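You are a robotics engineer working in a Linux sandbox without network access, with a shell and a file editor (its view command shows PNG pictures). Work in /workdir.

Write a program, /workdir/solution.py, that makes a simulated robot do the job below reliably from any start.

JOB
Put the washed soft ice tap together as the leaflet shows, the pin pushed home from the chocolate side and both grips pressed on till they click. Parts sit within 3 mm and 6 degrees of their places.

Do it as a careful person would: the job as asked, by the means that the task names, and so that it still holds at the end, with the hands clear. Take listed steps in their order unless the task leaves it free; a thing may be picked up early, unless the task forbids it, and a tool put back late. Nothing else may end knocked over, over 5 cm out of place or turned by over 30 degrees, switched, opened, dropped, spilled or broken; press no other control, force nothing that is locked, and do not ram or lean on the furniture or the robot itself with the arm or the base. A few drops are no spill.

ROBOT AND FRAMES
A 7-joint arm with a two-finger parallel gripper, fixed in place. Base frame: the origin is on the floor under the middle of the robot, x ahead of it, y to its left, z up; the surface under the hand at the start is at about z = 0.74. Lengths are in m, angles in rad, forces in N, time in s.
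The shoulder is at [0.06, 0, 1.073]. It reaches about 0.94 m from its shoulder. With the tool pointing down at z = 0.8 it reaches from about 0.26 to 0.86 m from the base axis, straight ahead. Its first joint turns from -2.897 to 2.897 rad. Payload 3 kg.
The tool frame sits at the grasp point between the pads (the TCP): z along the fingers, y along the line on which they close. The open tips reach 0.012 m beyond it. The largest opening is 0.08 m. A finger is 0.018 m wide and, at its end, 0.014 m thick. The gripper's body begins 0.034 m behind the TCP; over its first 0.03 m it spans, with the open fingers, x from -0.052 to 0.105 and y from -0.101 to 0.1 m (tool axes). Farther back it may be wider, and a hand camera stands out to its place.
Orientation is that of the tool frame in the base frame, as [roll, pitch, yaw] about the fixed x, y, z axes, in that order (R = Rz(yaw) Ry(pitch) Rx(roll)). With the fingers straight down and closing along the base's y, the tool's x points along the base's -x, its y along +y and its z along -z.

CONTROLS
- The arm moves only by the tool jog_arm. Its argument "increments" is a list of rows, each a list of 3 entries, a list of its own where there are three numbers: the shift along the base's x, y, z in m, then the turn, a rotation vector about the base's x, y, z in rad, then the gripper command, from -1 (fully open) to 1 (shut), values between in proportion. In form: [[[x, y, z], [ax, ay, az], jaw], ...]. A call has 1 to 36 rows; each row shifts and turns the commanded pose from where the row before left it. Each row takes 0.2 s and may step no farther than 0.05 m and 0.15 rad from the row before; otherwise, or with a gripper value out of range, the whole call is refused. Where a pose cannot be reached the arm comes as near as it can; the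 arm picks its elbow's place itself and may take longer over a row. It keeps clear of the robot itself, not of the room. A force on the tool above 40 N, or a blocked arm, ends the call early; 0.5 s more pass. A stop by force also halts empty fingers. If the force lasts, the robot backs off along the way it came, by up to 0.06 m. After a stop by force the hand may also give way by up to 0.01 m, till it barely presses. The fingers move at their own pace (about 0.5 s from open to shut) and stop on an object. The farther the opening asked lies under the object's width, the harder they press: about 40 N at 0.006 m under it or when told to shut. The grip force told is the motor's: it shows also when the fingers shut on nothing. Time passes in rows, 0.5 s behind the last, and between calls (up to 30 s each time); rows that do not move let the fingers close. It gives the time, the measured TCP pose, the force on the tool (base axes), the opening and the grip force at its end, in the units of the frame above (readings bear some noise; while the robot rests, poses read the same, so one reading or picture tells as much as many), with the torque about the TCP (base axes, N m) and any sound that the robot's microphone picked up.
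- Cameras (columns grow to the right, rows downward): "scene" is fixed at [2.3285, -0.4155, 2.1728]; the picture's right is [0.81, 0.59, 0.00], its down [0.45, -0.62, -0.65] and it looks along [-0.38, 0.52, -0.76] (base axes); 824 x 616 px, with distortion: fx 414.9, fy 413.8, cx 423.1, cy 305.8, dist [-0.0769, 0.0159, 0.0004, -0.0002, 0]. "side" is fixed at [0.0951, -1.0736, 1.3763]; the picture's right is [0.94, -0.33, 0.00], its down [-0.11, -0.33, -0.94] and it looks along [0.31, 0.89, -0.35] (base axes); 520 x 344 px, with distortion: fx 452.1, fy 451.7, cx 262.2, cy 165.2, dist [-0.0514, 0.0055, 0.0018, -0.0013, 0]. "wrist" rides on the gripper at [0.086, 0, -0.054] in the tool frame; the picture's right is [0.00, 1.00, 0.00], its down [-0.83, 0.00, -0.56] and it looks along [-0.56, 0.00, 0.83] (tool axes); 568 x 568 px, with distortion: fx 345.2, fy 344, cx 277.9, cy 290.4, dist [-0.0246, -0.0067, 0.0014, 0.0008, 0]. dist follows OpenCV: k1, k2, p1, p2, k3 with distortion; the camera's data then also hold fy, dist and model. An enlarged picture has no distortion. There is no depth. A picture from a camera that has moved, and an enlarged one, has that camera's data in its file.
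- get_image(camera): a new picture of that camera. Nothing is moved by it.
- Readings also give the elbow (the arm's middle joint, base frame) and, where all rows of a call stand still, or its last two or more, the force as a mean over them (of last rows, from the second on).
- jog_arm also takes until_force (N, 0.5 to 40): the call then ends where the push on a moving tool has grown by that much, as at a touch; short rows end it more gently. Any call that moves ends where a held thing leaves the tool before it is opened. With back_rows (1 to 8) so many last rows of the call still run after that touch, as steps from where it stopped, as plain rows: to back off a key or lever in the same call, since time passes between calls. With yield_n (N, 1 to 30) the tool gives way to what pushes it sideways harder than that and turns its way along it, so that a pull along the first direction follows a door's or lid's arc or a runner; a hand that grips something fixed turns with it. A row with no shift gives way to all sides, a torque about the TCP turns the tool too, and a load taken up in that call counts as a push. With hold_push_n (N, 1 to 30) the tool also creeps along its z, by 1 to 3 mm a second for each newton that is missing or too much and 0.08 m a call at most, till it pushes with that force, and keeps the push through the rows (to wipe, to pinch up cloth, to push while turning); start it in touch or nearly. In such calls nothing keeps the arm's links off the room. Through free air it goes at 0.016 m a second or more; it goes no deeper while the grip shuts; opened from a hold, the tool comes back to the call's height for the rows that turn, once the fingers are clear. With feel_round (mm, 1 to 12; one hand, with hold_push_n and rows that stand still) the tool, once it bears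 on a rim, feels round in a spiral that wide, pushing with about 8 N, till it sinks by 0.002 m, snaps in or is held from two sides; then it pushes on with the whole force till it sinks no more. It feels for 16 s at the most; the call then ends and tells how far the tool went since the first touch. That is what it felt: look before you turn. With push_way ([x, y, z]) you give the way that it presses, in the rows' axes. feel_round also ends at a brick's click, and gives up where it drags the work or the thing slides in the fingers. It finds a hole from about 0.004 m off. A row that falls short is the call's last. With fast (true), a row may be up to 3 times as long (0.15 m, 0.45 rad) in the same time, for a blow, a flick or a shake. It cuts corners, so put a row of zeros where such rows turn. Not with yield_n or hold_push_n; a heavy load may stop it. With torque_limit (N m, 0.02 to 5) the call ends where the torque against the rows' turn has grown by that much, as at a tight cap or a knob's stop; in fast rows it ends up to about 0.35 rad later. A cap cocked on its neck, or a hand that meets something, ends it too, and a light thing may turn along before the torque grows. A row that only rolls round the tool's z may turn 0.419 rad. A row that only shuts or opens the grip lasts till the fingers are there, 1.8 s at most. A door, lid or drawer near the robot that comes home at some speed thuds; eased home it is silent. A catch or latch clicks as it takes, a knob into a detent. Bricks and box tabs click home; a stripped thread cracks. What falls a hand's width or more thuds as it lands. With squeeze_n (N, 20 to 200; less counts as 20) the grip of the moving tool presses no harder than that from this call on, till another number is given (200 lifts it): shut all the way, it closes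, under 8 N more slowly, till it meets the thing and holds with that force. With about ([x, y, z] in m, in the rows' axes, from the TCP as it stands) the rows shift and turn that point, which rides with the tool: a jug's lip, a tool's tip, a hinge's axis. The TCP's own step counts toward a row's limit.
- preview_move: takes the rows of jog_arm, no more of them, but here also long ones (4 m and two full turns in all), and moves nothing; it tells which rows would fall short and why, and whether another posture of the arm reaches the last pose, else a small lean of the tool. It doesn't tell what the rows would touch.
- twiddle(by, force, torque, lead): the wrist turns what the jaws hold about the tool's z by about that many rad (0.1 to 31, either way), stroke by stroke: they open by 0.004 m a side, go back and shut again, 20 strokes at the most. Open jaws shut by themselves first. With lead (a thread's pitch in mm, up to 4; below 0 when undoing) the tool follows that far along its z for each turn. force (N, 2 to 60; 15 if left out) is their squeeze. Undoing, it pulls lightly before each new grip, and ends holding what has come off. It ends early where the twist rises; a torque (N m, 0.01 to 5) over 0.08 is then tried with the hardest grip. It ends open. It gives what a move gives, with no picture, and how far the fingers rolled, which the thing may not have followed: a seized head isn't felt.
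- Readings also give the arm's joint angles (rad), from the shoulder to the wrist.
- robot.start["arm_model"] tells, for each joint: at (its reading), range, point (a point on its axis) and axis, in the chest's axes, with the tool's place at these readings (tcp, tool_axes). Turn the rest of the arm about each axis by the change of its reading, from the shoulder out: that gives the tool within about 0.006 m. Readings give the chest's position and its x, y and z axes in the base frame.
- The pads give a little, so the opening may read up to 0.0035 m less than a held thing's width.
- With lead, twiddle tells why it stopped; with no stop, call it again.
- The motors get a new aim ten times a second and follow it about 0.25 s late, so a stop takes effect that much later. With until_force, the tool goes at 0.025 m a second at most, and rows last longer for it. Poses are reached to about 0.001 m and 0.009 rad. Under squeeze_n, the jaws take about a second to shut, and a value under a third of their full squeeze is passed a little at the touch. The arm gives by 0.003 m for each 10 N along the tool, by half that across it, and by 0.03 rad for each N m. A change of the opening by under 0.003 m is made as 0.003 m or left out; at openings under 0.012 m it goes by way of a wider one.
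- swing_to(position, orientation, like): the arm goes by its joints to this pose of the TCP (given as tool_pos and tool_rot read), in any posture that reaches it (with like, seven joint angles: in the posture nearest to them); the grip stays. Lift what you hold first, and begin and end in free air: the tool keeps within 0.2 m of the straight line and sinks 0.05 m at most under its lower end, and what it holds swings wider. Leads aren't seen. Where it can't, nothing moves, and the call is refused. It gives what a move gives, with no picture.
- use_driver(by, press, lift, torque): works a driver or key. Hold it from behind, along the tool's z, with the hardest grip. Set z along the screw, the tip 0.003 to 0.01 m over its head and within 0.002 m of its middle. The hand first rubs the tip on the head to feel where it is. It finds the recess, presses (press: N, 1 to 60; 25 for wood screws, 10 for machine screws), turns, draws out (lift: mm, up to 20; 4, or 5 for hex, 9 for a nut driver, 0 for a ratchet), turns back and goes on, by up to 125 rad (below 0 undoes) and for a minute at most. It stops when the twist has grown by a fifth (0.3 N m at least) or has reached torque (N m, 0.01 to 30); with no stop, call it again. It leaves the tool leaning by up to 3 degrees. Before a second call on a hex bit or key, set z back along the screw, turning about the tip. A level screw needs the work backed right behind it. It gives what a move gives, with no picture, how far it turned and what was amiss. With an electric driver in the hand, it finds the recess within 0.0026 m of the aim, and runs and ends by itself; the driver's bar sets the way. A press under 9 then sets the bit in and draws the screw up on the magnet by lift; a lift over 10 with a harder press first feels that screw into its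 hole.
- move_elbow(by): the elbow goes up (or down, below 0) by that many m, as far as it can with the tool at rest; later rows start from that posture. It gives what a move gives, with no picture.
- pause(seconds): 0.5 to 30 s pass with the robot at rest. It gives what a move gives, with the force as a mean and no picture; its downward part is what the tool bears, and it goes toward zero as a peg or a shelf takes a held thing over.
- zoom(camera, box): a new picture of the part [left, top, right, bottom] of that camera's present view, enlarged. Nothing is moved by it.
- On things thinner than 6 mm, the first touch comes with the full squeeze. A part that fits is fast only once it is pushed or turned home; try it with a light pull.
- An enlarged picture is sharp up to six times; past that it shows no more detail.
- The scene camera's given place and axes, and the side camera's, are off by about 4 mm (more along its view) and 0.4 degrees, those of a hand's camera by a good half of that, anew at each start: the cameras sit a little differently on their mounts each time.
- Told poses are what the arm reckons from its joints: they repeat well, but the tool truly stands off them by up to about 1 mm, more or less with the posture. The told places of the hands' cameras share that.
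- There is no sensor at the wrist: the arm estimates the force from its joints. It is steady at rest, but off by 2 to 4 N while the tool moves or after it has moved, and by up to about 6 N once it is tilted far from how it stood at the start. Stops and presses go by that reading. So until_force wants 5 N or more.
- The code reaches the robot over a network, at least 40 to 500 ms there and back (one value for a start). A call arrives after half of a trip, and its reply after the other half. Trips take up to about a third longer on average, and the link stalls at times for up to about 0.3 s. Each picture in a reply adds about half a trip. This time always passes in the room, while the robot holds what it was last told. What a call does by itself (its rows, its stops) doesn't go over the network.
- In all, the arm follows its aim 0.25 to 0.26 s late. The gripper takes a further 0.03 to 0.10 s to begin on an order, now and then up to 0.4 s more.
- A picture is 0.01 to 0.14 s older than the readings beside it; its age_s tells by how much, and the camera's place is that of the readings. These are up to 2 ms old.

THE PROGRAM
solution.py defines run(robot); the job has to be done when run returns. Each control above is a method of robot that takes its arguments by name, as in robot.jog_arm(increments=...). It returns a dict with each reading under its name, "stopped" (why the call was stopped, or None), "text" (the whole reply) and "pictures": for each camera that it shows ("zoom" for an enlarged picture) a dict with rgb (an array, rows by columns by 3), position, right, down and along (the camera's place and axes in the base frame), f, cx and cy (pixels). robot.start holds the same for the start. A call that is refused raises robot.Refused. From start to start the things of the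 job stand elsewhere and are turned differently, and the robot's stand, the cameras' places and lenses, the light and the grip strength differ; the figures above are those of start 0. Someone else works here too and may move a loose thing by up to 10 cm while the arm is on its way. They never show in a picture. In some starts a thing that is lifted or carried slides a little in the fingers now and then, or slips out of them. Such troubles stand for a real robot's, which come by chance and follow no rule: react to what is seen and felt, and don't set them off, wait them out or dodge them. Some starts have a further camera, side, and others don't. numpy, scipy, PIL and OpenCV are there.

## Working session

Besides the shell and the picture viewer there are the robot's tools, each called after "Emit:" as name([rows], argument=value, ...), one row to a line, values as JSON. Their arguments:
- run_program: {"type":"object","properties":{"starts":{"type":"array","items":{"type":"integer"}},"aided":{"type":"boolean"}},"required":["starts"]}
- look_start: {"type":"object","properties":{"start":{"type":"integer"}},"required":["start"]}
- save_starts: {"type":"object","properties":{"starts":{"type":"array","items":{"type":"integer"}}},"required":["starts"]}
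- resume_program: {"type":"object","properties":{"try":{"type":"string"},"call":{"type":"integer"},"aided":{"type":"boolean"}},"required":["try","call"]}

Start 0 reads:
time_s: 0.0
tool_pos: [0.4941, 0.0032, 1.0833]
tool_rot: [3.141, 0.0, 3.139]
force: [0.0, 0.0, 0.0]
torque: [0.0, 0.0, 0.0]
grip_width: 0.0801
grasp_force: 0.0
joint angles: [0.005, -0.353, 0.002, 2.412, 0.002, 1.08, 0.007]
elbow: [0.0281, 0.0001, 1.398]
chest position: [-0.0001, 0.0001, 1.073]
chest axes: [[1.0, 0.0, 0.0], [0.0, 1.0, 0.0], [0.0, 0.0, 1.0]]
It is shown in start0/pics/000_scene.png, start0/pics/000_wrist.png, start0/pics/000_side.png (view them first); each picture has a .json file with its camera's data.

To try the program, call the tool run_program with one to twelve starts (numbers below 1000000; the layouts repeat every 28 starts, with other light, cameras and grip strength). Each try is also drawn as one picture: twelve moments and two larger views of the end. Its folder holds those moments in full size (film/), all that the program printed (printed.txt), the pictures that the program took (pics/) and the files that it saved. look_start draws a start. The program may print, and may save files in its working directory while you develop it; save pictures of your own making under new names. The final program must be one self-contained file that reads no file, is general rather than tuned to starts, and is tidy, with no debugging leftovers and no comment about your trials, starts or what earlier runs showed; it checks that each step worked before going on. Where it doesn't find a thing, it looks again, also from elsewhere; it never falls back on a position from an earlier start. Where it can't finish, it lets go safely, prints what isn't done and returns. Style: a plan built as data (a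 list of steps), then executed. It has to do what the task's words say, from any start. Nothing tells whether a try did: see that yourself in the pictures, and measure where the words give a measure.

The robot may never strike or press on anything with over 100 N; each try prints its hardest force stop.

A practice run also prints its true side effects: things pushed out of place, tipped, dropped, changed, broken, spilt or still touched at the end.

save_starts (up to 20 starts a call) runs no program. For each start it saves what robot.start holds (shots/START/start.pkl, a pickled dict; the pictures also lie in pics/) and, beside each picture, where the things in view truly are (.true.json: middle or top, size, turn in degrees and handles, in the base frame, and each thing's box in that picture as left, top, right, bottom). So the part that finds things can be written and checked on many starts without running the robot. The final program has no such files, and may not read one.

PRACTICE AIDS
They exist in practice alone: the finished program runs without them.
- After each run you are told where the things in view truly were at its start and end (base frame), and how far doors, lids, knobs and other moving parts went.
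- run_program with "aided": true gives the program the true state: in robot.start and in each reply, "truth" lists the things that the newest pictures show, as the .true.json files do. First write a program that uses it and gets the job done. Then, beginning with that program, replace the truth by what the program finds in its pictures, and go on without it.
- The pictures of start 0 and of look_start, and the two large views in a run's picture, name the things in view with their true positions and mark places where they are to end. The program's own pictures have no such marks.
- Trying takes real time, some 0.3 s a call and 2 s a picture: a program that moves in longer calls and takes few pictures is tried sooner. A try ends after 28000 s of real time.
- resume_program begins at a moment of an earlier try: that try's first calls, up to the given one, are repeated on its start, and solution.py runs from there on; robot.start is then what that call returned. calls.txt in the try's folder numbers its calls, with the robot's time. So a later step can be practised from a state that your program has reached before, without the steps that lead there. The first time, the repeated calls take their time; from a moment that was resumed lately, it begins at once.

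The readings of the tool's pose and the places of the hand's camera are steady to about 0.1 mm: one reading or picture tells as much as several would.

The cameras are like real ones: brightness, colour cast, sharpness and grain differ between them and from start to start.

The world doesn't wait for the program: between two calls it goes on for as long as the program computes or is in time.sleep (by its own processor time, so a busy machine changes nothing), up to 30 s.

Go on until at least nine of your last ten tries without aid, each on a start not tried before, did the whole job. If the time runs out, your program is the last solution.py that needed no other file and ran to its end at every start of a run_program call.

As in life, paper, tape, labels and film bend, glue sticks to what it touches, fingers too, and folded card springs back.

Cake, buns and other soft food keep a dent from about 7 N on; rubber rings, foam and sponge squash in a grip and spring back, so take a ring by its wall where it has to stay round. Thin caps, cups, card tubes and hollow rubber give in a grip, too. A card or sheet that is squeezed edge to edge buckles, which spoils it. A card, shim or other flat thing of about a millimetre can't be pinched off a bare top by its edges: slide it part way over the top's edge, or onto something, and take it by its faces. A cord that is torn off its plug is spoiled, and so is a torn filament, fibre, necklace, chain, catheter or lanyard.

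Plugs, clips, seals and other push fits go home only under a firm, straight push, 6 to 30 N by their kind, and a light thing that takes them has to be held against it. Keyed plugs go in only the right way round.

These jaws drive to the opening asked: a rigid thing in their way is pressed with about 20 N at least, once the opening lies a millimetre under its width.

```bash
cd /workdir; ls -laR . | head -50; cat start0/pics/*.json
```

```text
.:
total 16
drwxr-xr-x  4 agent agent 4096 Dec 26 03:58 .
drwxr-xr-x 22 root  root  4096 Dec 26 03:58 ..
drwxr-xr-x  2 agent agent 4096 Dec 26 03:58 pics
drwxr-xr-x  3 agent agent 4096 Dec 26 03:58 start0

./pics:
total 8
drwxr-xr-x 2 agent agent 4096 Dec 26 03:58 .
drwxr-xr-x 4 agent agent 4096 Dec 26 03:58 ..

./start0:
total 12
drwxr-xr-x 3 agent agent 4096 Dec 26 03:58 .
drwxr-xr-x 4 agent agent 4096 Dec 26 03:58 ..
drwxr-xr-x 2 agent agent 4096 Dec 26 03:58 pics

./start0/pics:
total 1408
drwxr-xr-x 2 agent agent   4096 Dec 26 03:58 .
drwxr-xr-x 3 agent agent   4096 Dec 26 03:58 ..
-rw-r--r-- 1 agent agent    276 Jan  1  1970 000_scene.json
-rw-r--r-- 1 agent agent 669145 Jan  1  1970 000_scene.png
-rw-r--r-- 1 agent agent    277 Jan  1  1970 000_side.json
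-rw-r--r-- 1 agent agent 286468 Jan  1  1970 000_side.png
-rw-r--r-- 1 agent agent    273 Jan  1  1970 000_wrist.json
-rw-r--r-- 1 agent agent 460336 Jan  1  1970 000_wrist.png
{"position": [2.3285, -0.4155, 2.1728], "right": [0.8102, 0.5862, 0.0], "down": [0.4479, -0.6191, -0.645], "along": [-0.3781, 0.5226, -0.7642], "f": 414.9, "cx": 423.1, "cy": 305.8, "fy": 413.8, "dist": [-0.0769, 0.0159, 0.0004, -0.0002, 0], "model": "radial", "age_s": 0.032}{"position": [0.0951, -1.0736, 1.3763], "right": [0.944, -0.3301, 0.0], "down": [-0.1141, -0.3264, -0.9383], "along": [0.3097, 0.8857, -0.3458], "f": 452.1, "cx": 262.2, "cy": 165.2, "fy": 451.7, "dist": [-0.0514, 0.0055, 0.0018, -0.0013, 0], "model": "radial", "age_s": 0.031}{"position": [0.4075, 0.0025, 1.1384], "right": [0.0023, 1.0, 0.0029], "down": [0.8275, -0.0035, 0.5614], "along": [0.5614, 0.0011, -0.8275], "f": 345.2, "cx": 277.9, "cy": 290.4, "fy": 344.0, "dist": [-0.0246, -0.0067, 0.0014, 0.0008, 0], "model": "radial", "age_s": 0.04}
```

View /workdir/start0/pics/000_scene.png

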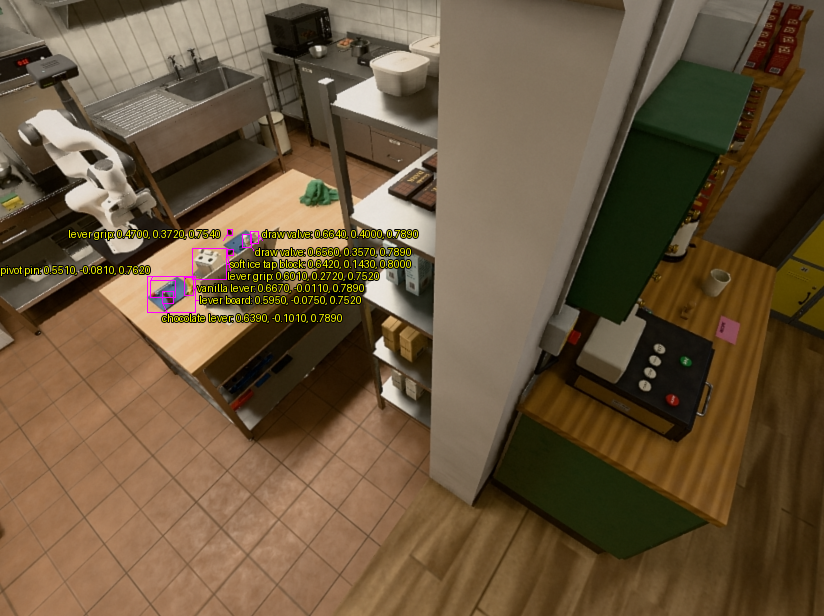

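View /workdir/start0/pics/000_wrist.png

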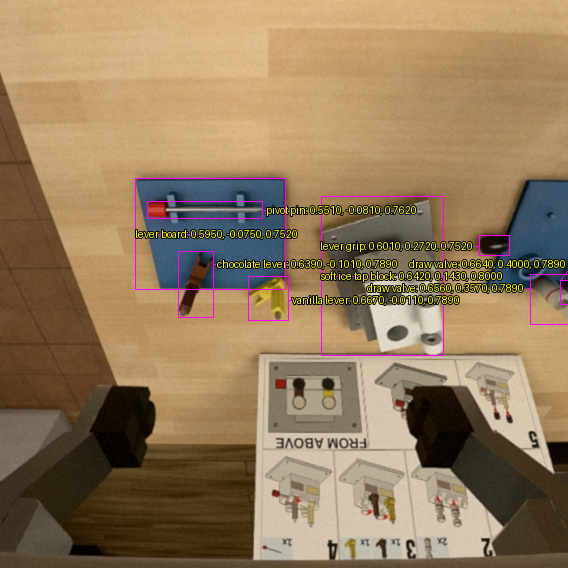

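View /workdir/start0/pics/000_side.png

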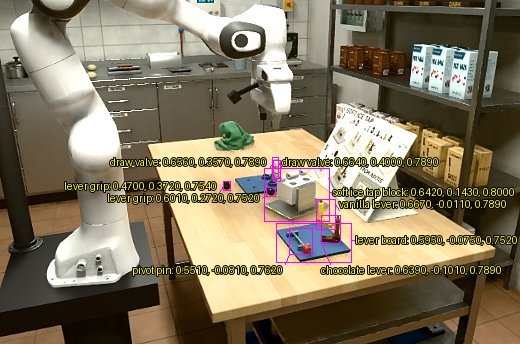

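Emit:
save_starts(starts=[0,1,2,3,4,5,6,7,8,9,10,11,12,13,14,15,16,17,18,19])

```text
shots/0: start.pkl, pics/000_scene.true.json, pics/000_wrist.true.json, pics/000_side.true.json
shots/1: start.pkl, pics/000_scene.true.json, pics/000_wrist.true.json, pics/000_side.true.json
shots/2: start.pkl, pics/000_scene.true.json, pics/000_wrist.true.json, pics/000_side.true.json
shots/3: start.pkl, pics/000_scene.true.json, pics/000_wrist.true.json, pics/000_side.true.json
shots/4: start.pkl, pics/000_scene.true.json, pics/000_wrist.true.json, pics/000_side.true.json
shots/5: start.pkl, pics/000_scene.true.json, pics/000_wrist.true.json, pics/000_side.true.json
shots/6: start.pkl, pics/000_scene.true.json, pics/000_wrist.true.json, pics/000_side.true.json
shots/7: start.pkl, pics/000_scene.true.json, pics/000_wrist.true.json, pics/000_side.true.json
shots/8: start.pkl, pics/000_scene.true.json, pics/000_wrist.true.json, pics/000_side.true.json
shots/9: start.pkl, pics/000_scene.true.json, pics/000_wrist.true.json, pics/000_side.true.json
shots/10: start.pkl, pics/000_scene.true.json, pics/000_wrist.true.json, pics/000_side.true.json
shots/11: start.pkl, pics/000_scene.true.json, pics/000_wrist.true.json, pics/000_side.true.json
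shots/12: start.pkl, pics/000_scene.true.json, pics/000_wrist.true.json, pics/000_side.true.json
shots/13: start.pkl, pics/000_scene.true.json, pics/000_wrist.true.json, pics/000_side.true.json
shots/14: start.pkl, pics/000_scene.true.json, pics/000_wrist.true.json, pics/000_side.true.json
shots/15: start.pkl, pics/000_scene.true.json, pics/000_wrist.true.json, pics/000_side.true.json
shots/16: start.pkl, pics/000_scene.true.json, pics/000_wrist.true.json, pics/000_side.true.json
shots/17: start.pkl, pics/000_scene.true.json, pics/000_wrist.true.json, pics/000_side.true.json
shots/18: start.pkl, pics/000_scene.true.json, pics/000_wrist.true.json, pics/000_side.true.json
shots/19: start.pkl, pics/000_scene.true.json, pics/000_wrist.true.json, pics/000_side.true.json
```

```bash
cd /workdir; ls -R shots | head -40; cat shots/0/pics/*.true.json; nproc; free -g; python3 -c "import cv2, scipy, numpy; print(cv2.__version__, scipy.__version__, numpy.__version__)"; pip list 2>/dev/null
```

```text
shots:
0
1
10
11
12
13
14
15
16
17
18
19
2
3
4
5
6
7
8
9

shots/0:
pics
start.pkl

shots/0/pics:
000_scene.json
000_scene.png
000_scene.true.json
000_side.json
000_side.png
000_side.true.json
000_wrist.json
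000_wrist.png
000_wrist.true.json

shots/1:
pics
start.pkl
{"time_s": 0.0, "things": [{"name": "soft ice tap block", "centre": [0.642, 0.143, 0.8], "size": [0.17, 0.13, 0.119], "yaw": -161.0, "tilt": 0, "foot_top_z": [0.74, 0.859], "box": [192, 248, 226, 279]}, {"name": "draw valve", "centre": [0.664, 0.4, 0.789], "size": [0.024, 0.024, 0.078], "yaw": -123.0, "tilt": 0, "foot_top_z": [0.75, 0.828], "box": [250, 231, 258, 243]}, {"name": "vanilla lever", "centre": [0.667, -0.011, 0.789], "size": [0.018, 0.054, 0.078], "yaw": -145.0, "tilt": 0, "foot_top_z": [0.75, 0.828], "box": [184, 277, 193, 295]}, {"name": "draw valve", "centre": [0.656, 0.357, 0.789], "size": [0.024, 0.024, 0.078], "yaw": 0.0, "tilt": 0, "foot_top_z": [0.75, 0.828], "box": [242, 234, 251, 247]}, {"name": "chocolate lever", "centre": [0.639, -0.101, 0.789], "size": [0.018, 0.054, 0.078], "yaw": 63.0, "tilt": 0, "foot_top_z": [0.75, 0.828], "box": [162, 291, 173, 303]}, {"name": "pivot pin", "centre": [0.551, -0.081, 0.762], "size": [0.129, 0.018, 0.018], "yaw": -90.0, "tilt": 11, "foot_top_z": [0.751, 0.773], "box": [150, 280, 175, 297]}, {"name": "lever grip", "centre": [0.47, 0.372, 0.754], "size": [0.025, 0.025, 0.028], "yaw": 79.0, "tilt": 180, "foot_top_z": [0.74, 0.768], "box": [227, 229, 232, 235]}, {"name": "lever grip", "centre": [0.601, 0.272, 0.752], "size": [0.025, 0.025, 0.028], "yaw": 166.0, "tilt": 87, "foot_top_z": [0.737, 0.767], "box": [227, 249, 233, 255]}, {"name": "lever board", "centre": [0.595, -0.075, 0.752], "size": [0.17, 0.15, 0.024], "yaw": -90.0, "tilt": 0, "foot_top_z": [0.74, 0.764], "box": [147, 276, 195, 312]}]}{"time_s": 0.0, "things": [{"name": "soft ice tap block", "centre": [0.642, 0.143, 0.8], "size": [0.17, 0.13, 0.119], "yaw": -161.0, "tilt": 0, "foot_top_z": [0.74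, 0.859], "box": [264, 168, 329, 221]}, {"name": "draw valve", "centre": [0.664, 0.4, 0.789], "size": [0.024, 0.024, 0.078], "yaw": -123.0, "tilt": 0, "foot_top_z": [0.75, 0.828], "box": [272, 157, 278, 178]}, {"name": "vanilla lever", "centre": [0.667, -0.011, 0.789], "size": [0.018, 0.054, 0.078], "yaw": -145.0, "tilt": 0, "foot_top_z": [0.75, 0.828], "box": [316, 199, 335, 229]}, {"name": "draw valve", "centre": [0.656, 0.357, 0.789], "size": [0.024, 0.024, 0.078], "yaw": 0.0, "tilt": 0, "foot_top_z": [0.75, 0.828], "box": [273, 160, 280, 181]}, {"name": "chocolate lever", "centre": [0.639, -0.101, 0.789], "size": [0.018, 0.054, 0.078], "yaw": 63.0, "tilt": 0, "foot_top_z": [0.75, 0.828], "box": [321, 215, 340, 243]}, {"name": "pivot pin", "centre": [0.551, -0.081, 0.762], "size": [0.129, 0.018, 0.018], "yaw": -90.0, "tilt": 11, "foot_top_z": [0.751, 0.773], "box": [289, 228, 312, 254]}, {"name": "lever grip", "centre": [0.47, 0.372, 0.754], "size": [0.025, 0.025, 0.028], "yaw": 79.0, "tilt": 180, "foot_top_z": [0.74, 0.768], "box": [223, 181, 230, 190]}, {"name": "lever grip", "centre": [0.601, 0.272, 0.752], "size": [0.025, 0.025, 0.028], "yaw": 166.0, "tilt": 87, "foot_top_z": [0.737, 0.767], "box": [266, 187, 275, 196]}, {"name": "lever board", "centre": [0.595, -0.075, 0.752], "size": [0.17, 0.15, 0.024], "yaw": -90.0, "tilt": 0, "foot_top_z": [0.74, 0.764], "box": [276, 223, 351, 262]}]}{"time_s": 0.0, "things": [{"name": "soft ice tap block", "centre": [0.642, 0.143, 0.8], "size": [0.17, 0.13, 0.119], "yaw": -161.0, "tilt": 0, "foot_top_z": [0.74, 0.859], "box": [321, 196, 443, 355]}, {"name": "draw valve", "centre": [0.664, 0.4, 0.789], "size": [0.024, 0.024, 0.078], "yaw": -123.0, "tilt": 0, "foot_top_z": [0.75, 0.828], "box": [560, 280, 582, 304]}, {"name":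 "vanilla lever", "centre": [0.667, -0.011, 0.789], "size": [0.018, 0.054, 0.078], "yaw": -145.0, "tilt": 0, "foot_top_z": [0.75, 0.828], "box": [248, 276, 288, 320]}, {"name": "draw valve", "centre": [0.656, 0.357, 0.789], "size": [0.024, 0.024, 0.078], "yaw": 0.0, "tilt": 0, "foot_top_z": [0.75, 0.828], "box": [530, 274, 582, 324]}, {"name": "chocolate lever", "centre": [0.639, -0.101, 0.789], "size": [0.018, 0.054, 0.078], "yaw": 63.0, "tilt": 0, "foot_top_z": [0.75, 0.828], "box": [178, 251, 213, 317]}, {"name": "pivot pin", "centre": [0.551, -0.081, 0.762], "size": [0.129, 0.018, 0.018], "yaw": -90.0, "tilt": 11, "foot_top_z": [0.751, 0.773], "box": [147, 201, 262, 218]}, {"name": "lever grip", "centre": [0.47, 0.372, 0.754], "size": [0.025, 0.025, 0.028], "yaw": 79.0, "tilt": 180, "foot_top_z": [0.74, 0.768]}, {"name": "lever grip", "centre": [0.601, 0.272, 0.752], "size": [0.025, 0.025, 0.028], "yaw": 166.0, "tilt": 87, "foot_top_z": [0.737, 0.767], "box": [479, 235, 509, 255]}, {"name": "lever board", "centre": [0.595, -0.075, 0.752], "size": [0.17, 0.15, 0.024], "yaw": -90.0, "tilt": 0, "foot_top_z": [0.74, 0.764], "box": [135, 178, 285, 289]}]}2
               total        used        free      shared  buff/cache   available
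Mem:               3           0           3           0           0           3
Swap:              0           0           0
4.12.0 1.16.1 2.3.5
```

Emit:
save_starts(starts=[20,21,22,23,24,25,26,27,28,29,30,31,32,33,34,35,36,37,38,39])

```text
shots/20: start.pkl, pics/000_scene.true.json, pics/000_wrist.true.json, pics/000_side.true.json
shots/21: start.pkl, pics/000_scene.true.json, pics/000_wrist.true.json, pics/000_side.true.json
shots/22: start.pkl, pics/000_scene.true.json, pics/000_wrist.true.json, pics/000_side.true.json
shots/23: start.pkl, pics/000_scene.true.json, pics/000_wrist.true.json, pics/000_side.true.json
shots/24: start.pkl, pics/000_scene.true.json, pics/000_wrist.true.json, pics/000_side.true.json
shots/25: start.pkl, pics/000_scene.true.json, pics/000_wrist.true.json, pics/000_side.true.json
shots/26: start.pkl, pics/000_scene.true.json, pics/000_wrist.true.json, pics/000_side.true.json
shots/27: start.pkl, pics/000_scene.true.json, pics/000_wrist.true.json, pics/000_side.true.json
shots/28: start.pkl, pics/000_scene.true.json, pics/000_wrist.true.json, pics/000_side.true.json
shots/29: start.pkl, pics/000_scene.true.json, pics/000_wrist.true.json, pics/000_side.true.json
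shots/30: start.pkl, pics/000_scene.true.json, pics/000_wrist.true.json, pics/000_side.true.json
shots/31: start.pkl, pics/000_scene.true.json, pics/000_wrist.true.json, pics/000_side.true.json
shots/32: start.pkl, pics/000_scene.true.json, pics/000_wrist.true.json, pics/000_side.true.json
shots/33: start.pkl, pics/000_scene.true.json, pics/000_wrist.true.json, pics/000_side.true.json
shots/34: start.pkl, pics/000_scene.true.json, pics/000_wrist.true.json, pics/000_side.true.json
shots/35: start.pkl, pics/000_scene.true.json, pics/000_wrist.true.json, pics/000_side.true.json
shots/36: start.pkl, pics/000_scene.true.json, pics/000_wrist.true.json, pics/000_side.true.json
shots/37: start.pkl, pics/000_scene.true.json, pics/000_wrist.true.json, pics/000_side.true.json
shots/38: start.pkl, pics/000_scene.true.json, pics/000_wrist.true.json, pics/000_side.true.json
shots/39: start.pkl, pics/000_scene.true.json, pics/000_wrist.true.json, pics/000_side.true.json
```

```bash
cd /workdir; cat > summ.py <<'E'
import json,glob,pickle,sys
import numpy as np
for s in range(40):
    try: d=pickle.load(open(f'shots/{s}/start.pkl','rb'))
    except Exception as e: print(s,e); continue
    T={}
    for f in glob.glob(f'shots/{s}/pics/*.true.json'):
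        for t in json.load(open(f))['things']:
            T[(t['name'],tuple(t['centre']))]=t
    print('==',s,d['tool_pos'],d['tool_rot'],list(d['pictures']), d.get('chest position'))
    for k in sorted(T):
        t=T[k]; print('   ',t['name'],t['centre'],t['size'],t['yaw'],t['tilt'],t['foot_top_z'])
d=pickle.load(open(f'shots/0/start.pkl','rb'))
for k,v in d.items():
    if k!='pictures': print(k,v)
print({k:(v if k!='rgb' else v.shape) for k,v in d['pictures']['wrist'].items()})
E
python3 summ.py > summ.txt; head -150 summ.txt; tail -32 summ.txt
```

```text
== 0 [0.4941, 0.0032, 1.0833] [3.141, 0.0, 3.139] ['scene', 'wrist', 'side'] [-0.0001, 0.0001, 1.073]
    chocolate lever [0.639, -0.101, 0.789] [0.018, 0.054, 0.078] 63.0 0 [0.75, 0.828]
    draw valve [0.656, 0.357, 0.789] [0.024, 0.024, 0.078] 0.0 0 [0.75, 0.828]
    draw valve [0.664, 0.4, 0.789] [0.024, 0.024, 0.078] -123.0 0 [0.75, 0.828]
    lever board [0.595, -0.075, 0.752] [0.17, 0.15, 0.024] -90.0 0 [0.74, 0.764]
    lever grip [0.47, 0.372, 0.754] [0.025, 0.025, 0.028] 79.0 180 [0.74, 0.768]
    lever grip [0.601, 0.272, 0.752] [0.025, 0.025, 0.028] 166.0 87 [0.737, 0.767]
    pivot pin [0.551, -0.081, 0.762] [0.129, 0.018, 0.018] -90.0 11 [0.751, 0.773]
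    soft ice tap block [0.642, 0.143, 0.8] [0.17, 0.13, 0.119] -161.0 0 [0.74, 0.859]
    vanilla lever [0.667, -0.011, 0.789] [0.018, 0.054, 0.078] -145.0 0 [0.75, 0.828]
== 1 [0.1542, 0.534, 1.0562] [3.142, 0.0, 3.141] ['scene', 'wrist', 'side'] [0.0001, -0.0, 1.0731]
    chocolate lever [0.574, 0.434, 0.789] [0.018, 0.054, 0.078] -139.0 0 [0.75, 0.828]
    draw valve [0.071, 0.759, 0.752] [0.024, 0.024, 0.078] -136.0 90 [0.738, 0.766]
    draw valve [0.309, 0.764, 0.752] [0.024, 0.024, 0.078] -45.0 90 [0.735, 0.768]
    lever grip [0.145, 0.694, 0.764] [0.025, 0.025, 0.028] -110.0 0 [0.75, 0.778]
    lever grip [0.197, 0.643, 0.764] [0.025, 0.025, 0.028] -98.0 0 [0.75, 0.778]
    pivot pin [0.473, 0.377, 0.762] [0.129, 0.018, 0.018] -55.0 11 [0.751, 0.773]
    soft ice tap block [0.365, 0.644, 0.8] [0.17, 0.13, 0.119] 54.0 0 [0.74, 0.859]
    valve board [0.198, 0.714, 0.751] [0.15, 0.15, 0.022] -45.0 0 [0.74, 0.762]
    vanilla lever [0.505, 0.454, 0.789] [0.018, 0.054, 0.078] -55.0 0 [0.75, 0.828]
== 2 [0.0428, 0.4868, 1.0765] [-3.142, 0.0, -3.14] ['scene', 'wrist', 'side'] [0.0, -0.0001, 1.073]
    chocolate lever [0.626, 0.455, 0.789] [0.018, 0.054, 0.078] 68.0 0 [0.75, 0.828]
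    draw valve [0.148, 0.822, 0.752] [0.024, 0.024, 0.078] 39.0 90 [0.737, 0.767]
    draw valve [0.245, 0.734, 0.789] [0.024, 0.024, 0.078] 38.0 0 [0.75, 0.828]
    lever grip [0.114, 0.739, 0.752] [0.025, 0.025, 0.028] -43.0 87 [0.737, 0.767]
    lever grip [0.177, 0.694, 0.764] [0.025, 0.025, 0.028] 127.0 0 [0.75, 0.778]
    pivot pin [0.517, 0.403, 0.762] [0.129, 0.018, 0.018] -45.0 11 [0.751, 0.773]
    soft ice tap block [0.438, 0.626, 0.8] [0.17, 0.13, 0.119] 27.0 0 [0.74, 0.859]
    vanilla lever [0.483, 0.561, 0.759] [0.018, 0.054, 0.078] 133.0 75 [0.74, 0.778]
== 3 [0.2777, 0.3934, 1.1289] [3.142, -0.002, 3.138] ['scene', 'wrist', 'side'] [0.0, -0.0, 1.0729]
    chocolate lever [0.562, -0.098, 0.789] [0.018, 0.054, 0.078] -97.0 0 [0.75, 0.828]
    draw valve [0.515, 0.485, 0.752] [0.024, 0.024, 0.078] 0.0 90 [0.738, 0.766]
    draw valve [0.6, 0.292, 0.789] [0.024, 0.024, 0.078] -15.0 0 [0.75, 0.828]
    lever grip [0.391, 0.424, 0.752] [0.025, 0.025, 0.028] 89.0 87 [0.735, 0.769]
    lever grip [0.508, 0.381, 0.764] [0.025, 0.025, 0.028] -91.0 0 [0.75, 0.778]
    pivot pin [0.495, -0.065, 0.762] [0.129, 0.018, 0.018] -97.0 11 [0.751, 0.773]
    soft ice tap block [0.573, 0.156, 0.8] [0.17, 0.13, 0.119] 62.0 0 [0.74, 0.859]
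    vanilla lever [0.556, -0.034, 0.789] [0.018, 0.054, 0.078] 53.0 0 [0.75, 0.828]
== 4 [0.4411, -0.2019, 1.0595] [-3.141, 0.0, 3.142] ['scene', 'wrist', 'side'] [-0.0, -0.0, 1.0731]
    chocolate lever [0.608, -0.093, 0.789] [0.018, 0.054, 0.078] 172.0 0 [0.75, 0.828]
    draw valve [0.548, 0.389, 0.789] [0.024, 0.024, 0.078] 36.0 0 [0.75, 0.828]
    draw valve [0.65, 0.445, 0.789] [0.024, 0.024, 0.078] -144.0 0 [0.75, 0.828]
    lever board [0.579, -0.08, 0.752] [0.17, 0.15, 0.024] -94.0 0 [0.74, 0.764]
    lever grip [0.57, 0.332, 0.764] [0.025, 0.025, 0.028] 156.0 0 [0.75, 0.778]
    lever grip [0.746, 0.319, 0.752] [0.025, 0.025, 0.028] -107.0 88 [0.734, 0.77]
    pivot pin [0.535, -0.082, 0.762] [0.129, 0.018, 0.018] -94.0 11 [0.751, 0.773]
    soft ice tap block [0.64, 0.169, 0.8] [0.17, 0.13, 0.119] -76.0 0 [0.74, 0.859]
    vanilla lever [0.657, 0.058, 0.748] [0.018, 0.054, 0.078] -130.0 92 [0.737, 0.759]
== 5 [0.0786, 0.45, 1.0828] [-3.141, 0.0, -3.141] ['scene', 'wrist', 'side'] [-0.0001, -0.0, 1.0731]
    chocolate lever [0.515, 0.397, 0.789] [0.018, 0.054, 0.078] -172.0 0 [0.75, 0.828]
    draw valve [0.173, 0.722, 0.789] [0.024, 0.024, 0.078] 27.0 0 [0.75, 0.828]
    draw valve [0.295, 0.561, 0.752] [0.024, 0.024, 0.078] 45.0 90 [0.738, 0.766]
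    lever grip [0.178, 0.656, 0.764] [0.025, 0.025, 0.028] -157.0 0 [0.75, 0.778]
    lever grip [0.235, 0.677, 0.764] [0.025, 0.025, 0.028] -116.0 0 [0.75, 0.778]
    pivot pin [0.51, 0.329, 0.762] [0.129, 0.018, 0.018] -49.0 11 [0.751, 0.773]
    soft ice tap block [0.438, 0.616, 0.8] [0.17, 0.13, 0.119] -151.0 0 [0.74, 0.859]
    valve board [0.233, 0.679, 0.751] [0.15, 0.15, 0.022] -45.0 0 [0.74, 0.762]
    vanilla lever [0.57, 0.43, 0.789] [0.018, 0.054, 0.078] -3.0 0 [0.75, 0.828]
== 6 [0.3915, 0.1526, 1.0708] [3.14, 0.0, 3.142] ['scene', 'wrist', 'side'] [-0.0002, 0.0001, 1.073]
    chocolate lever [0.595, 0.443, 0.789] [0.018, 0.054, 0.078] -144.0 0 [0.75, 0.828]
    draw valve [0.196, 0.618, 0.752] [0.024, 0.024, 0.078] 138.0 90 [0.738, 0.766]
    draw valve [0.316, 0.834, 0.752] [0.024, 0.024, 0.078] 127.0 90 [0.738, 0.766]
    lever grip [0.139, 0.786, 0.752] [0.025, 0.025, 0.028] 36.0 87 [0.734, 0.77]
    lever grip [0.235, 0.736, 0.764] [0.025, 0.025, 0.028] -121.0 0 [0.75, 0.778]
    pivot pin [0.514, 0.4, 0.762] [0.129, 0.018, 0.018] -40.0 11 [0.751, 0.773]
    soft ice tap block [0.392, 0.616, 0.8] [0.17, 0.13, 0.119] -108.0 0 [0.74, 0.859]
    vanilla lever [0.52, 0.492, 0.789] [0.018, 0.054, 0.078] 43.0 0 [0.75, 0.828]
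== 7 [0.1211, 0.4727, 1.028] [-3.141, 0.0, 3.142] ['scene', 'wrist', 'side'] [0.0, -0.0, 1.0729]
    chocolate lever [0.505, 0.477, 0.779] [0.018, 0.054, 0.078] -54.0 0 [0.74, 0.818]
    draw valve [0.233, 0.57, 0.752] [0.024, 0.024, 0.078] 128.0 90 [0.739, 0.765]
    draw valve [0.352, 0.72, 0.789] [0.024, 0.024, 0.078] 11.0 0 [0.75, 0.828]
    lever grip [0.222, 0.749, 0.764] [0.025, 0.025, 0.028] -16.0 0 [0.75, 0.778]
    lever grip [0.278, 0.836, 0.752] [0.025, 0.025, 0.028] 169.0 87 [0.737, 0.767]
    pivot pin [0.552, 0.368, 0.762] [0.129, 0.018, 0.018] -45.0 11 [0.751, 0.773]
    soft ice tap block [0.452, 0.639, 0.8] [0.17, 0.13, 0.119] -149.0 0 [0.74, 0.859]
    valve board [0.274, 0.714, 0.751] [0.15, 0.15, 0.022] -47.0 0 [0.74, 0.762]
    vanilla lever [0.62, 0.423, 0.789] [0.018, 0.054, 0.078] 114.0 0 [0.75, 0.828]
== 8 [0.473, 0.2066, 1.0984] [-3.14, -0.002, -3.141] ['scene', 'wrist', 'side'] [0.0001, -0.0002, 1.073]
    chocolate lever [0.596, -0.078, 0.789] [0.018, 0.054, 0.078] 17.0 0 [0.75, 0.828]
    draw valve [0.477, 0.406, 0.752] [0.024, 0.024, 0.078] -92.0 90 [0.735, 0.768]
    draw valve [0.565, 0.384, 0.789] [0.024, 0.024, 0.078] 37.0 0 [0.75, 0.828]
    lever grip [0.586, 0.431, 0.764] [0.025, 0.025, 0.028] 2.0 0 [0.75, 0.778]
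    lever grip [0.588, 0.333, 0.764] [0.025, 0.025, 0.028] -113.0 0 [0.75, 0.778]
    pivot pin [0.55, -0.085, 0.762] [0.129, 0.018, 0.018] -94.0 11 [0.751, 0.773]
    soft ice tap block [0.632, 0.164, 0.8] [0.17, 0.13, 0.119] 119.0 0 [0.74, 0.859]
    valve board [0.595, 0.365, 0.751] [0.15, 0.15, 0.022] -90.0 0 [0.74, 0.762]
    vanilla lever [0.671, 0.065, 0.748] [0.018, 0.054, 0.078] -95.0 92 [0.737, 0.759]
== 9 [0.499, -0.0889, 1.045] [3.14, 0.002, 3.14] ['scene', 'wrist', 'side'] [-0.0001, 0.0001, 1.0732]
    chocolate lever [0.613, -0.123, 0.789] [0.018, 0.054, 0.078] -96.0 0 [0.75, 0.828]
    draw valve [0.618, 0.494, 0.752] [0.024, 0.024, 0.078] 1.0 90 [0.738, 0.766]
    draw valve [0.722, 0.441, 0.752] [0.024, 0.024, 0.078] -92.0 90 [0.738, 0.766]
    lever board [0.59, -0.091, 0.752] [0.17, 0.15, 0.024] -96.0 0 [0.74, 0.764]
    lever grip [0.597, 0.346, 0.764] [0.025, 0.025, 0.028] -134.0 0 [0.75, 0.778]
    lever grip [0.663, 0.222, 0.752] [0.025, 0.025, 0.028] 146.0 87 [0.735, 0.769]
    pivot pin [0.546, -0.092, 0.762] [0.129, 0.018, 0.018] -96.0 11 [0.751, 0.773]
    soft ice tap block [0.661, 0.138, 0.8] [0.17, 0.13, 0.119] 179.0 0 [0.74, 0.859]
    vanilla lever [0.65, -0.091, 0.789] [0.018, 0.054, 0.078] -96.0 0 [0.75, 0.828]
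== 10 [0.4651, 0.181, 1.0324] [3.141, 0.0, 3.141] ['scene', 'wrist', 'side'] [0.0, -0.0001, 1.073]
    chocolate lever [0.608, -0.125, 0.789] [0.018, 0.054, 0.078] -116.0 0 [0.75, 0.828]
    draw valve [0.591, 0.329, 0.789] [0.024, 0.024, 0.078] 18.0 0 [0.75, 0.828]
    draw valve [0.628, 0.257, 0.789] [0.024, 0.024, 0.078] -103.0 0 [0.75, 0.828]
    lever board [0.581, -0.121, 0.752] [0.17, 0.15, 0.024] -95.0 0 [0.74, 0.764]
    lever grip [0.514, 0.284, 0.764] [0.025, 0.025, 0.028] 56.0 0 [0.75, 0.778]
    lever grip [0.658, 0.307, 0.764] [0.025, 0.025, 0.028] -146.0 0 [0.75, 0.778]
    pivot pin [0.536, -0.122, 0.762] [0.129, 0.018, 0.018] -95.0 11 [0.751, 0.773]
    soft ice tap block [0.697, 0.093, 0.8] [0.17, 0.13, 0.119] 116.0 0 [0.74, 0.859]
    valve board [0.583, 0.321, 0.751] [0.15, 0.15, 0.022] -82.0 0 [0.74, 0.762]
    vanilla lever [0.636, -0.069, 0.789] [0.018, 0.054, 0.078] 68.0 0 [0.75, 0.828]
== 11 [0.1754, 0.4189, 1.0215] [3.142, 0.0, 3.142] ['scene', 'wrist', 'side'] [-0.0001, 0.0001, 1.0729]
    chocolate lever [0.507, 0.485, 0.789] [0.018, 0.054, 0.078] 40.0 0 [0.75, 0.828]
    draw valve [0.039, 0.682, 0.752] [0.024, 0.024, 0.078] 137.0 90 [0.736, 0.768]
    draw valve [0.217, 0.744, 0.789] [0.024, 0.024, 0.078] -145.0 0 [0.75, 0.828]
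    lever board [0.49, 0.406, 0.752] [0.17, 0.15, 0.024] -45.0 0 [0.74, 0.764]
    lever grip [0.122, 0.742, 0.764] [0.025, 0.025, 0.028] -94.0 0 [0.75, 0.778]
    lever grip [0.308, 0.732, 0.752] [0.025, 0.025, 0.028] 149.0 87 [0.734, 0.77]
    pivot pin [0.462, 0.37, 0.762] [0.129, 0.018, 0.018] -45.0 11 [0.751, 0.773]
    soft ice tap block [0.387, 0.611, 0.8] [0.17, 0.13, 0.119] 127.0 0 [0.74, 0.859]
    valve board [0.198, 0.714, 0.751] [0.15, 0.15, 0.022] -45.0 0 [0.74, 0.762]
    vanilla lever [0.498, 0.442, 0.789] [0.018, 0.054, 0.078] -135.0 0 [0.75, 0.828]
== 12 [-0.0438, 0.483, 1.0977] [3.141, 0.0, -3.138] ['scene', 'wrist', 'side'] [-0.0, 0.0, 1.0731]
    chocolate lever [0.587, 0.443, 0.789] [0.018, 0.054, 0.078] 138.0 0 [0.75, 0.828]
    draw valve [0.183, 0.822, 0.779] [0.024, 0.024, 0.078] -147.0 0 [0.74, 0.818]
    draw valve [0.273, 0.626, 0.752] [0.024, 0.024, 0.078] -138.0 90 [0.738, 0.766]
    lever grip [0.178, 0.712, 0.764] [0.025, 0.025, 0.028] -107.0 0 [0.75, 0.778]
    lever grip [0.218, 0.756, 0.764] [0.025, 0.025, 0.028] 117.0 0 [0.75, 0.778]
    pivot pin [0.517, 0.403, 0.762] [0.129, 0.018, 0.018] -45.0 11 [0.751, 0.773]
    soft ice tap block [0.464, 0.672, 0.8] [0.17, 0.13, 0.119] -175.0 0 [0.74, 0.859]
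    vanilla lever [0.522, 0.51, 0.789] [0.018, 0.054, 0.078] -31.0 0 [0.75, 0.828]
== 13 [0.46, -0.0391, 1.108] [3.141, -0.002, 3.14] ['scene', 'wrist', 'side'] [-0.0002, -0.0, 1.0729]
    chocolate lever [0.572, 0.174, 0.754] [0.018, 0.054, 0.078] 80.0 83 [0.74, 0.767]
    draw valve [0.601, 0.404, 0.789] [0.024, 0.024, 0.078] 70.0 0 [0.75, 0.828]
    draw valve [0.655, 0.395, 0.789] [0.024, 0.024, 0.078] 140.0 0 [0.75, 0.828]
    lever board [0.595, 0.025, 0.752] [0.17, 0.15, 0.024] -90.0 0 [0.74, 0.764]
    lever grip [0.445, 0.546, 0.752] [0.025, 0.025, 0.028] 86.0 87 [0.734, 0.77]
    lever grip [0.588, 0.456, 0.764] [0.025, 0.025, 0.028] 9.0 0 [0.75, 0.778]
    pivot pin [0.551, 0.019, 0.762] [0.129, 0.018, 0.018] -90.0 11 [0.751, 0.773]
    soft ice tap block [0.558, 0.268, 0.8] [0.17, 0.13, 0.119] 179.0 0 [0.74, 0.859]
    vanilla lever [0.641, 0.169, 0.77] [0.018, 0.054, 0.078] -176.0 84 [0.739, 0.801]
== 14 [0.3757, 0.415, 1.0628] [-3.142, 0.0, 3.139] ['scene', 'wrist', 'side'] [-0.0002, 0.0, 1.073]
    chocolate lever [0.641, 0.021, 0.789] [0.018, 0.054, 0.078] 115.0 0 [0.75, 0.828]
    draw valve [0.603, 0.562, 0.789] [0.024, 0.024, 0.078] -173.0 0 [0.75, 0.828]
    draw valve [0.654, 0.505, 0.789] [0.024, 0.024, 0.078] -160.0 0 [0.75, 0.828]
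    lever grip [0.52, 0.414, 0.752] [0.025, 0.025, 0.028] -80.0 87 [0.734, 0.77]
    lever grip [0.553, 0.535, 0.764] [0.025, 0.025, 0.028] -111.0 0 [0.75, 0.778]
    pivot pin [0.55, 0.06, 0.762] [0.129, 0.018, 0.018] -94.0 11 [0.751, 0.773]
    soft ice tap block [0.699, 0.303, 0.8] [0.17, 0.13, 0.119] -50.0 0 [0.74, 0.859]
    valve board [0.601, 0.515, 0.751] [0.15, 0.15, 0.022] -87.0 0 [0.74, 0.762]
    vanilla lever [0.655, 0.126, 0.789] [0.018, 0.054, 0.078] -31.0 0 [0.75, 0.828]
== 15 [0.0399, 0.5549, 1.0807] [3.14, 0.0, 3.14] ['scene', 'wrist', 'side'] [-0.0002, 0.0001, 1.0729]
    chocolate lever [0.642, 0.436, 0.789] [0.018, 0.054, 0.078] 97.0 0 [0.75, 0.828]
    lever board [0.49, 0.406, 0.752] [0.17, 0.15, 0.024] -45.0 0 [0.74, 0.764]
    lever grip [0.122, 0.742, 0.764] [0.025, 0.025, 0.028] -94.0 0 [0.75, 0.778]
    lever grip [0.308, 0.732, 0.752] [0.025, 0.025, 0.028] 149.0 87 [0.734, 0.77]
    pivot pin [0.462, 0.37, 0.762] [0.129, 0.018, 0.018] -45.0 11 [0.751, 0.773]
    soft ice tap block [0.387, 0.611, 0.8] [0.17, 0.13, 0.119] 127.0 0 [0.74, 0.859]
    valve board [0.198, 0.714, 0.751] [0.15, 0.15, 0.022] -45.0 0 [0.74, 0.762]
    vanilla lever [0.498, 0.442, 0.789] [0.018, 0.054, 0.078] -135.0 0 [0.75, 0.828]
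stopped None
text time_s: 0.0
tool_pos: [0.4941, 0.0032, 1.0833]
tool_rot: [3.141, 0.0, 3.139]
force: [0.0, 0.0, 0.0]
torque: [0.0, 0.0, 0.0]
grip_width: 0.0801
grasp_force: 0.0
joint angles: [0.005, -0.353, 0.002, 2.412, 0.002, 1.08, 0.007]
elbow: [0.0281, 0.0001, 1.398]
chest position: [-0.0001, 0.0001, 1.073]
chest axes: [[1.0, 0.0, 0.0], [0.0, 1.0, 0.0], [0.0, 0.0, 1.0]]
time_s 0.0
tool_pos [0.4941, 0.0032, 1.0833]
tool_rot [3.141, 0.0, 3.139]
force [0.0, 0.0, 0.0]
torque [0.0, 0.0, 0.0]
grip_width 0.0801
grasp_force 0.0
joint angles [0.005, -0.353, 0.002, 2.412, 0.002, 1.08, 0.007]
elbow [0.0281, 0.0001, 1.398]
chest position [-0.0001, 0.0001, 1.073]
chest axes [[1.0, 0.0, 0.0], [0.0, 1.0, 0.0], [0.0, 0.0, 1.0]]
arm_model {'at': [0.00436, -0.35256, 0.00227, 2.41274, 0.00175, 1.08106, 0.00698], 'range': [[-2.86234, 2.86234], [-1.72788, 1.72788], [-2.86234, 2.86234], [0.10472, 3.03687], [-2.86234, 2.86234], [-0.57596, 3.12414], [-3.64774, 2.07694]], 'point': [[0.06, 0.0, 0.0], [0.06, 0.0, 0.0], [-0.0491, -0.0005, 0.2966], [0.0283, 0.0, 0.3251], [0.406, 0.0024, 0.2173], [0.406, 0.0024, 0.2173], [0.4941, 0.003, 0.1104]], 'axis': [[0.0, 0.0, 1.0], [-0.0044, 1.0, 0.0], [-0.3452, -0.0015, 0.9385], [-0.0065, 1.0, -0.0008], [0.8826, 0.0054, -0.4701], [-0.0057, 1.0, 0.0008], [0.0002, 0.0008, -1.0]], 'slides': [False, False, False, False, False, False, False], 'tcp': [0.4941, 0.0031, 0.0104], 'tool_axes': [[-1.0, 0.0013, -0.0002], [0.0013, 1.0, 0.0008], [0.0002, 0.0008, -1.0]]}
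{'position': array([0.4075, 0.0025, 1.1384]), 'right': array([0.0023, 1.    , 0.0029]), 'down': array([ 0.8275, -0.0035,  0.5614]), 'along': array([ 0.5614,  0.0011, -0.8275]), 'f': 345.2, 'cx': 277.9, 'cy': 290.4, 'fy': 344.0, 'dist': array([-0.0246, -0.0067,  0.0014,  0.0008,  0.    ]), 'model': 'radial', 'age_s': 0.04, 'rgb': (568, 568, 3)}
```

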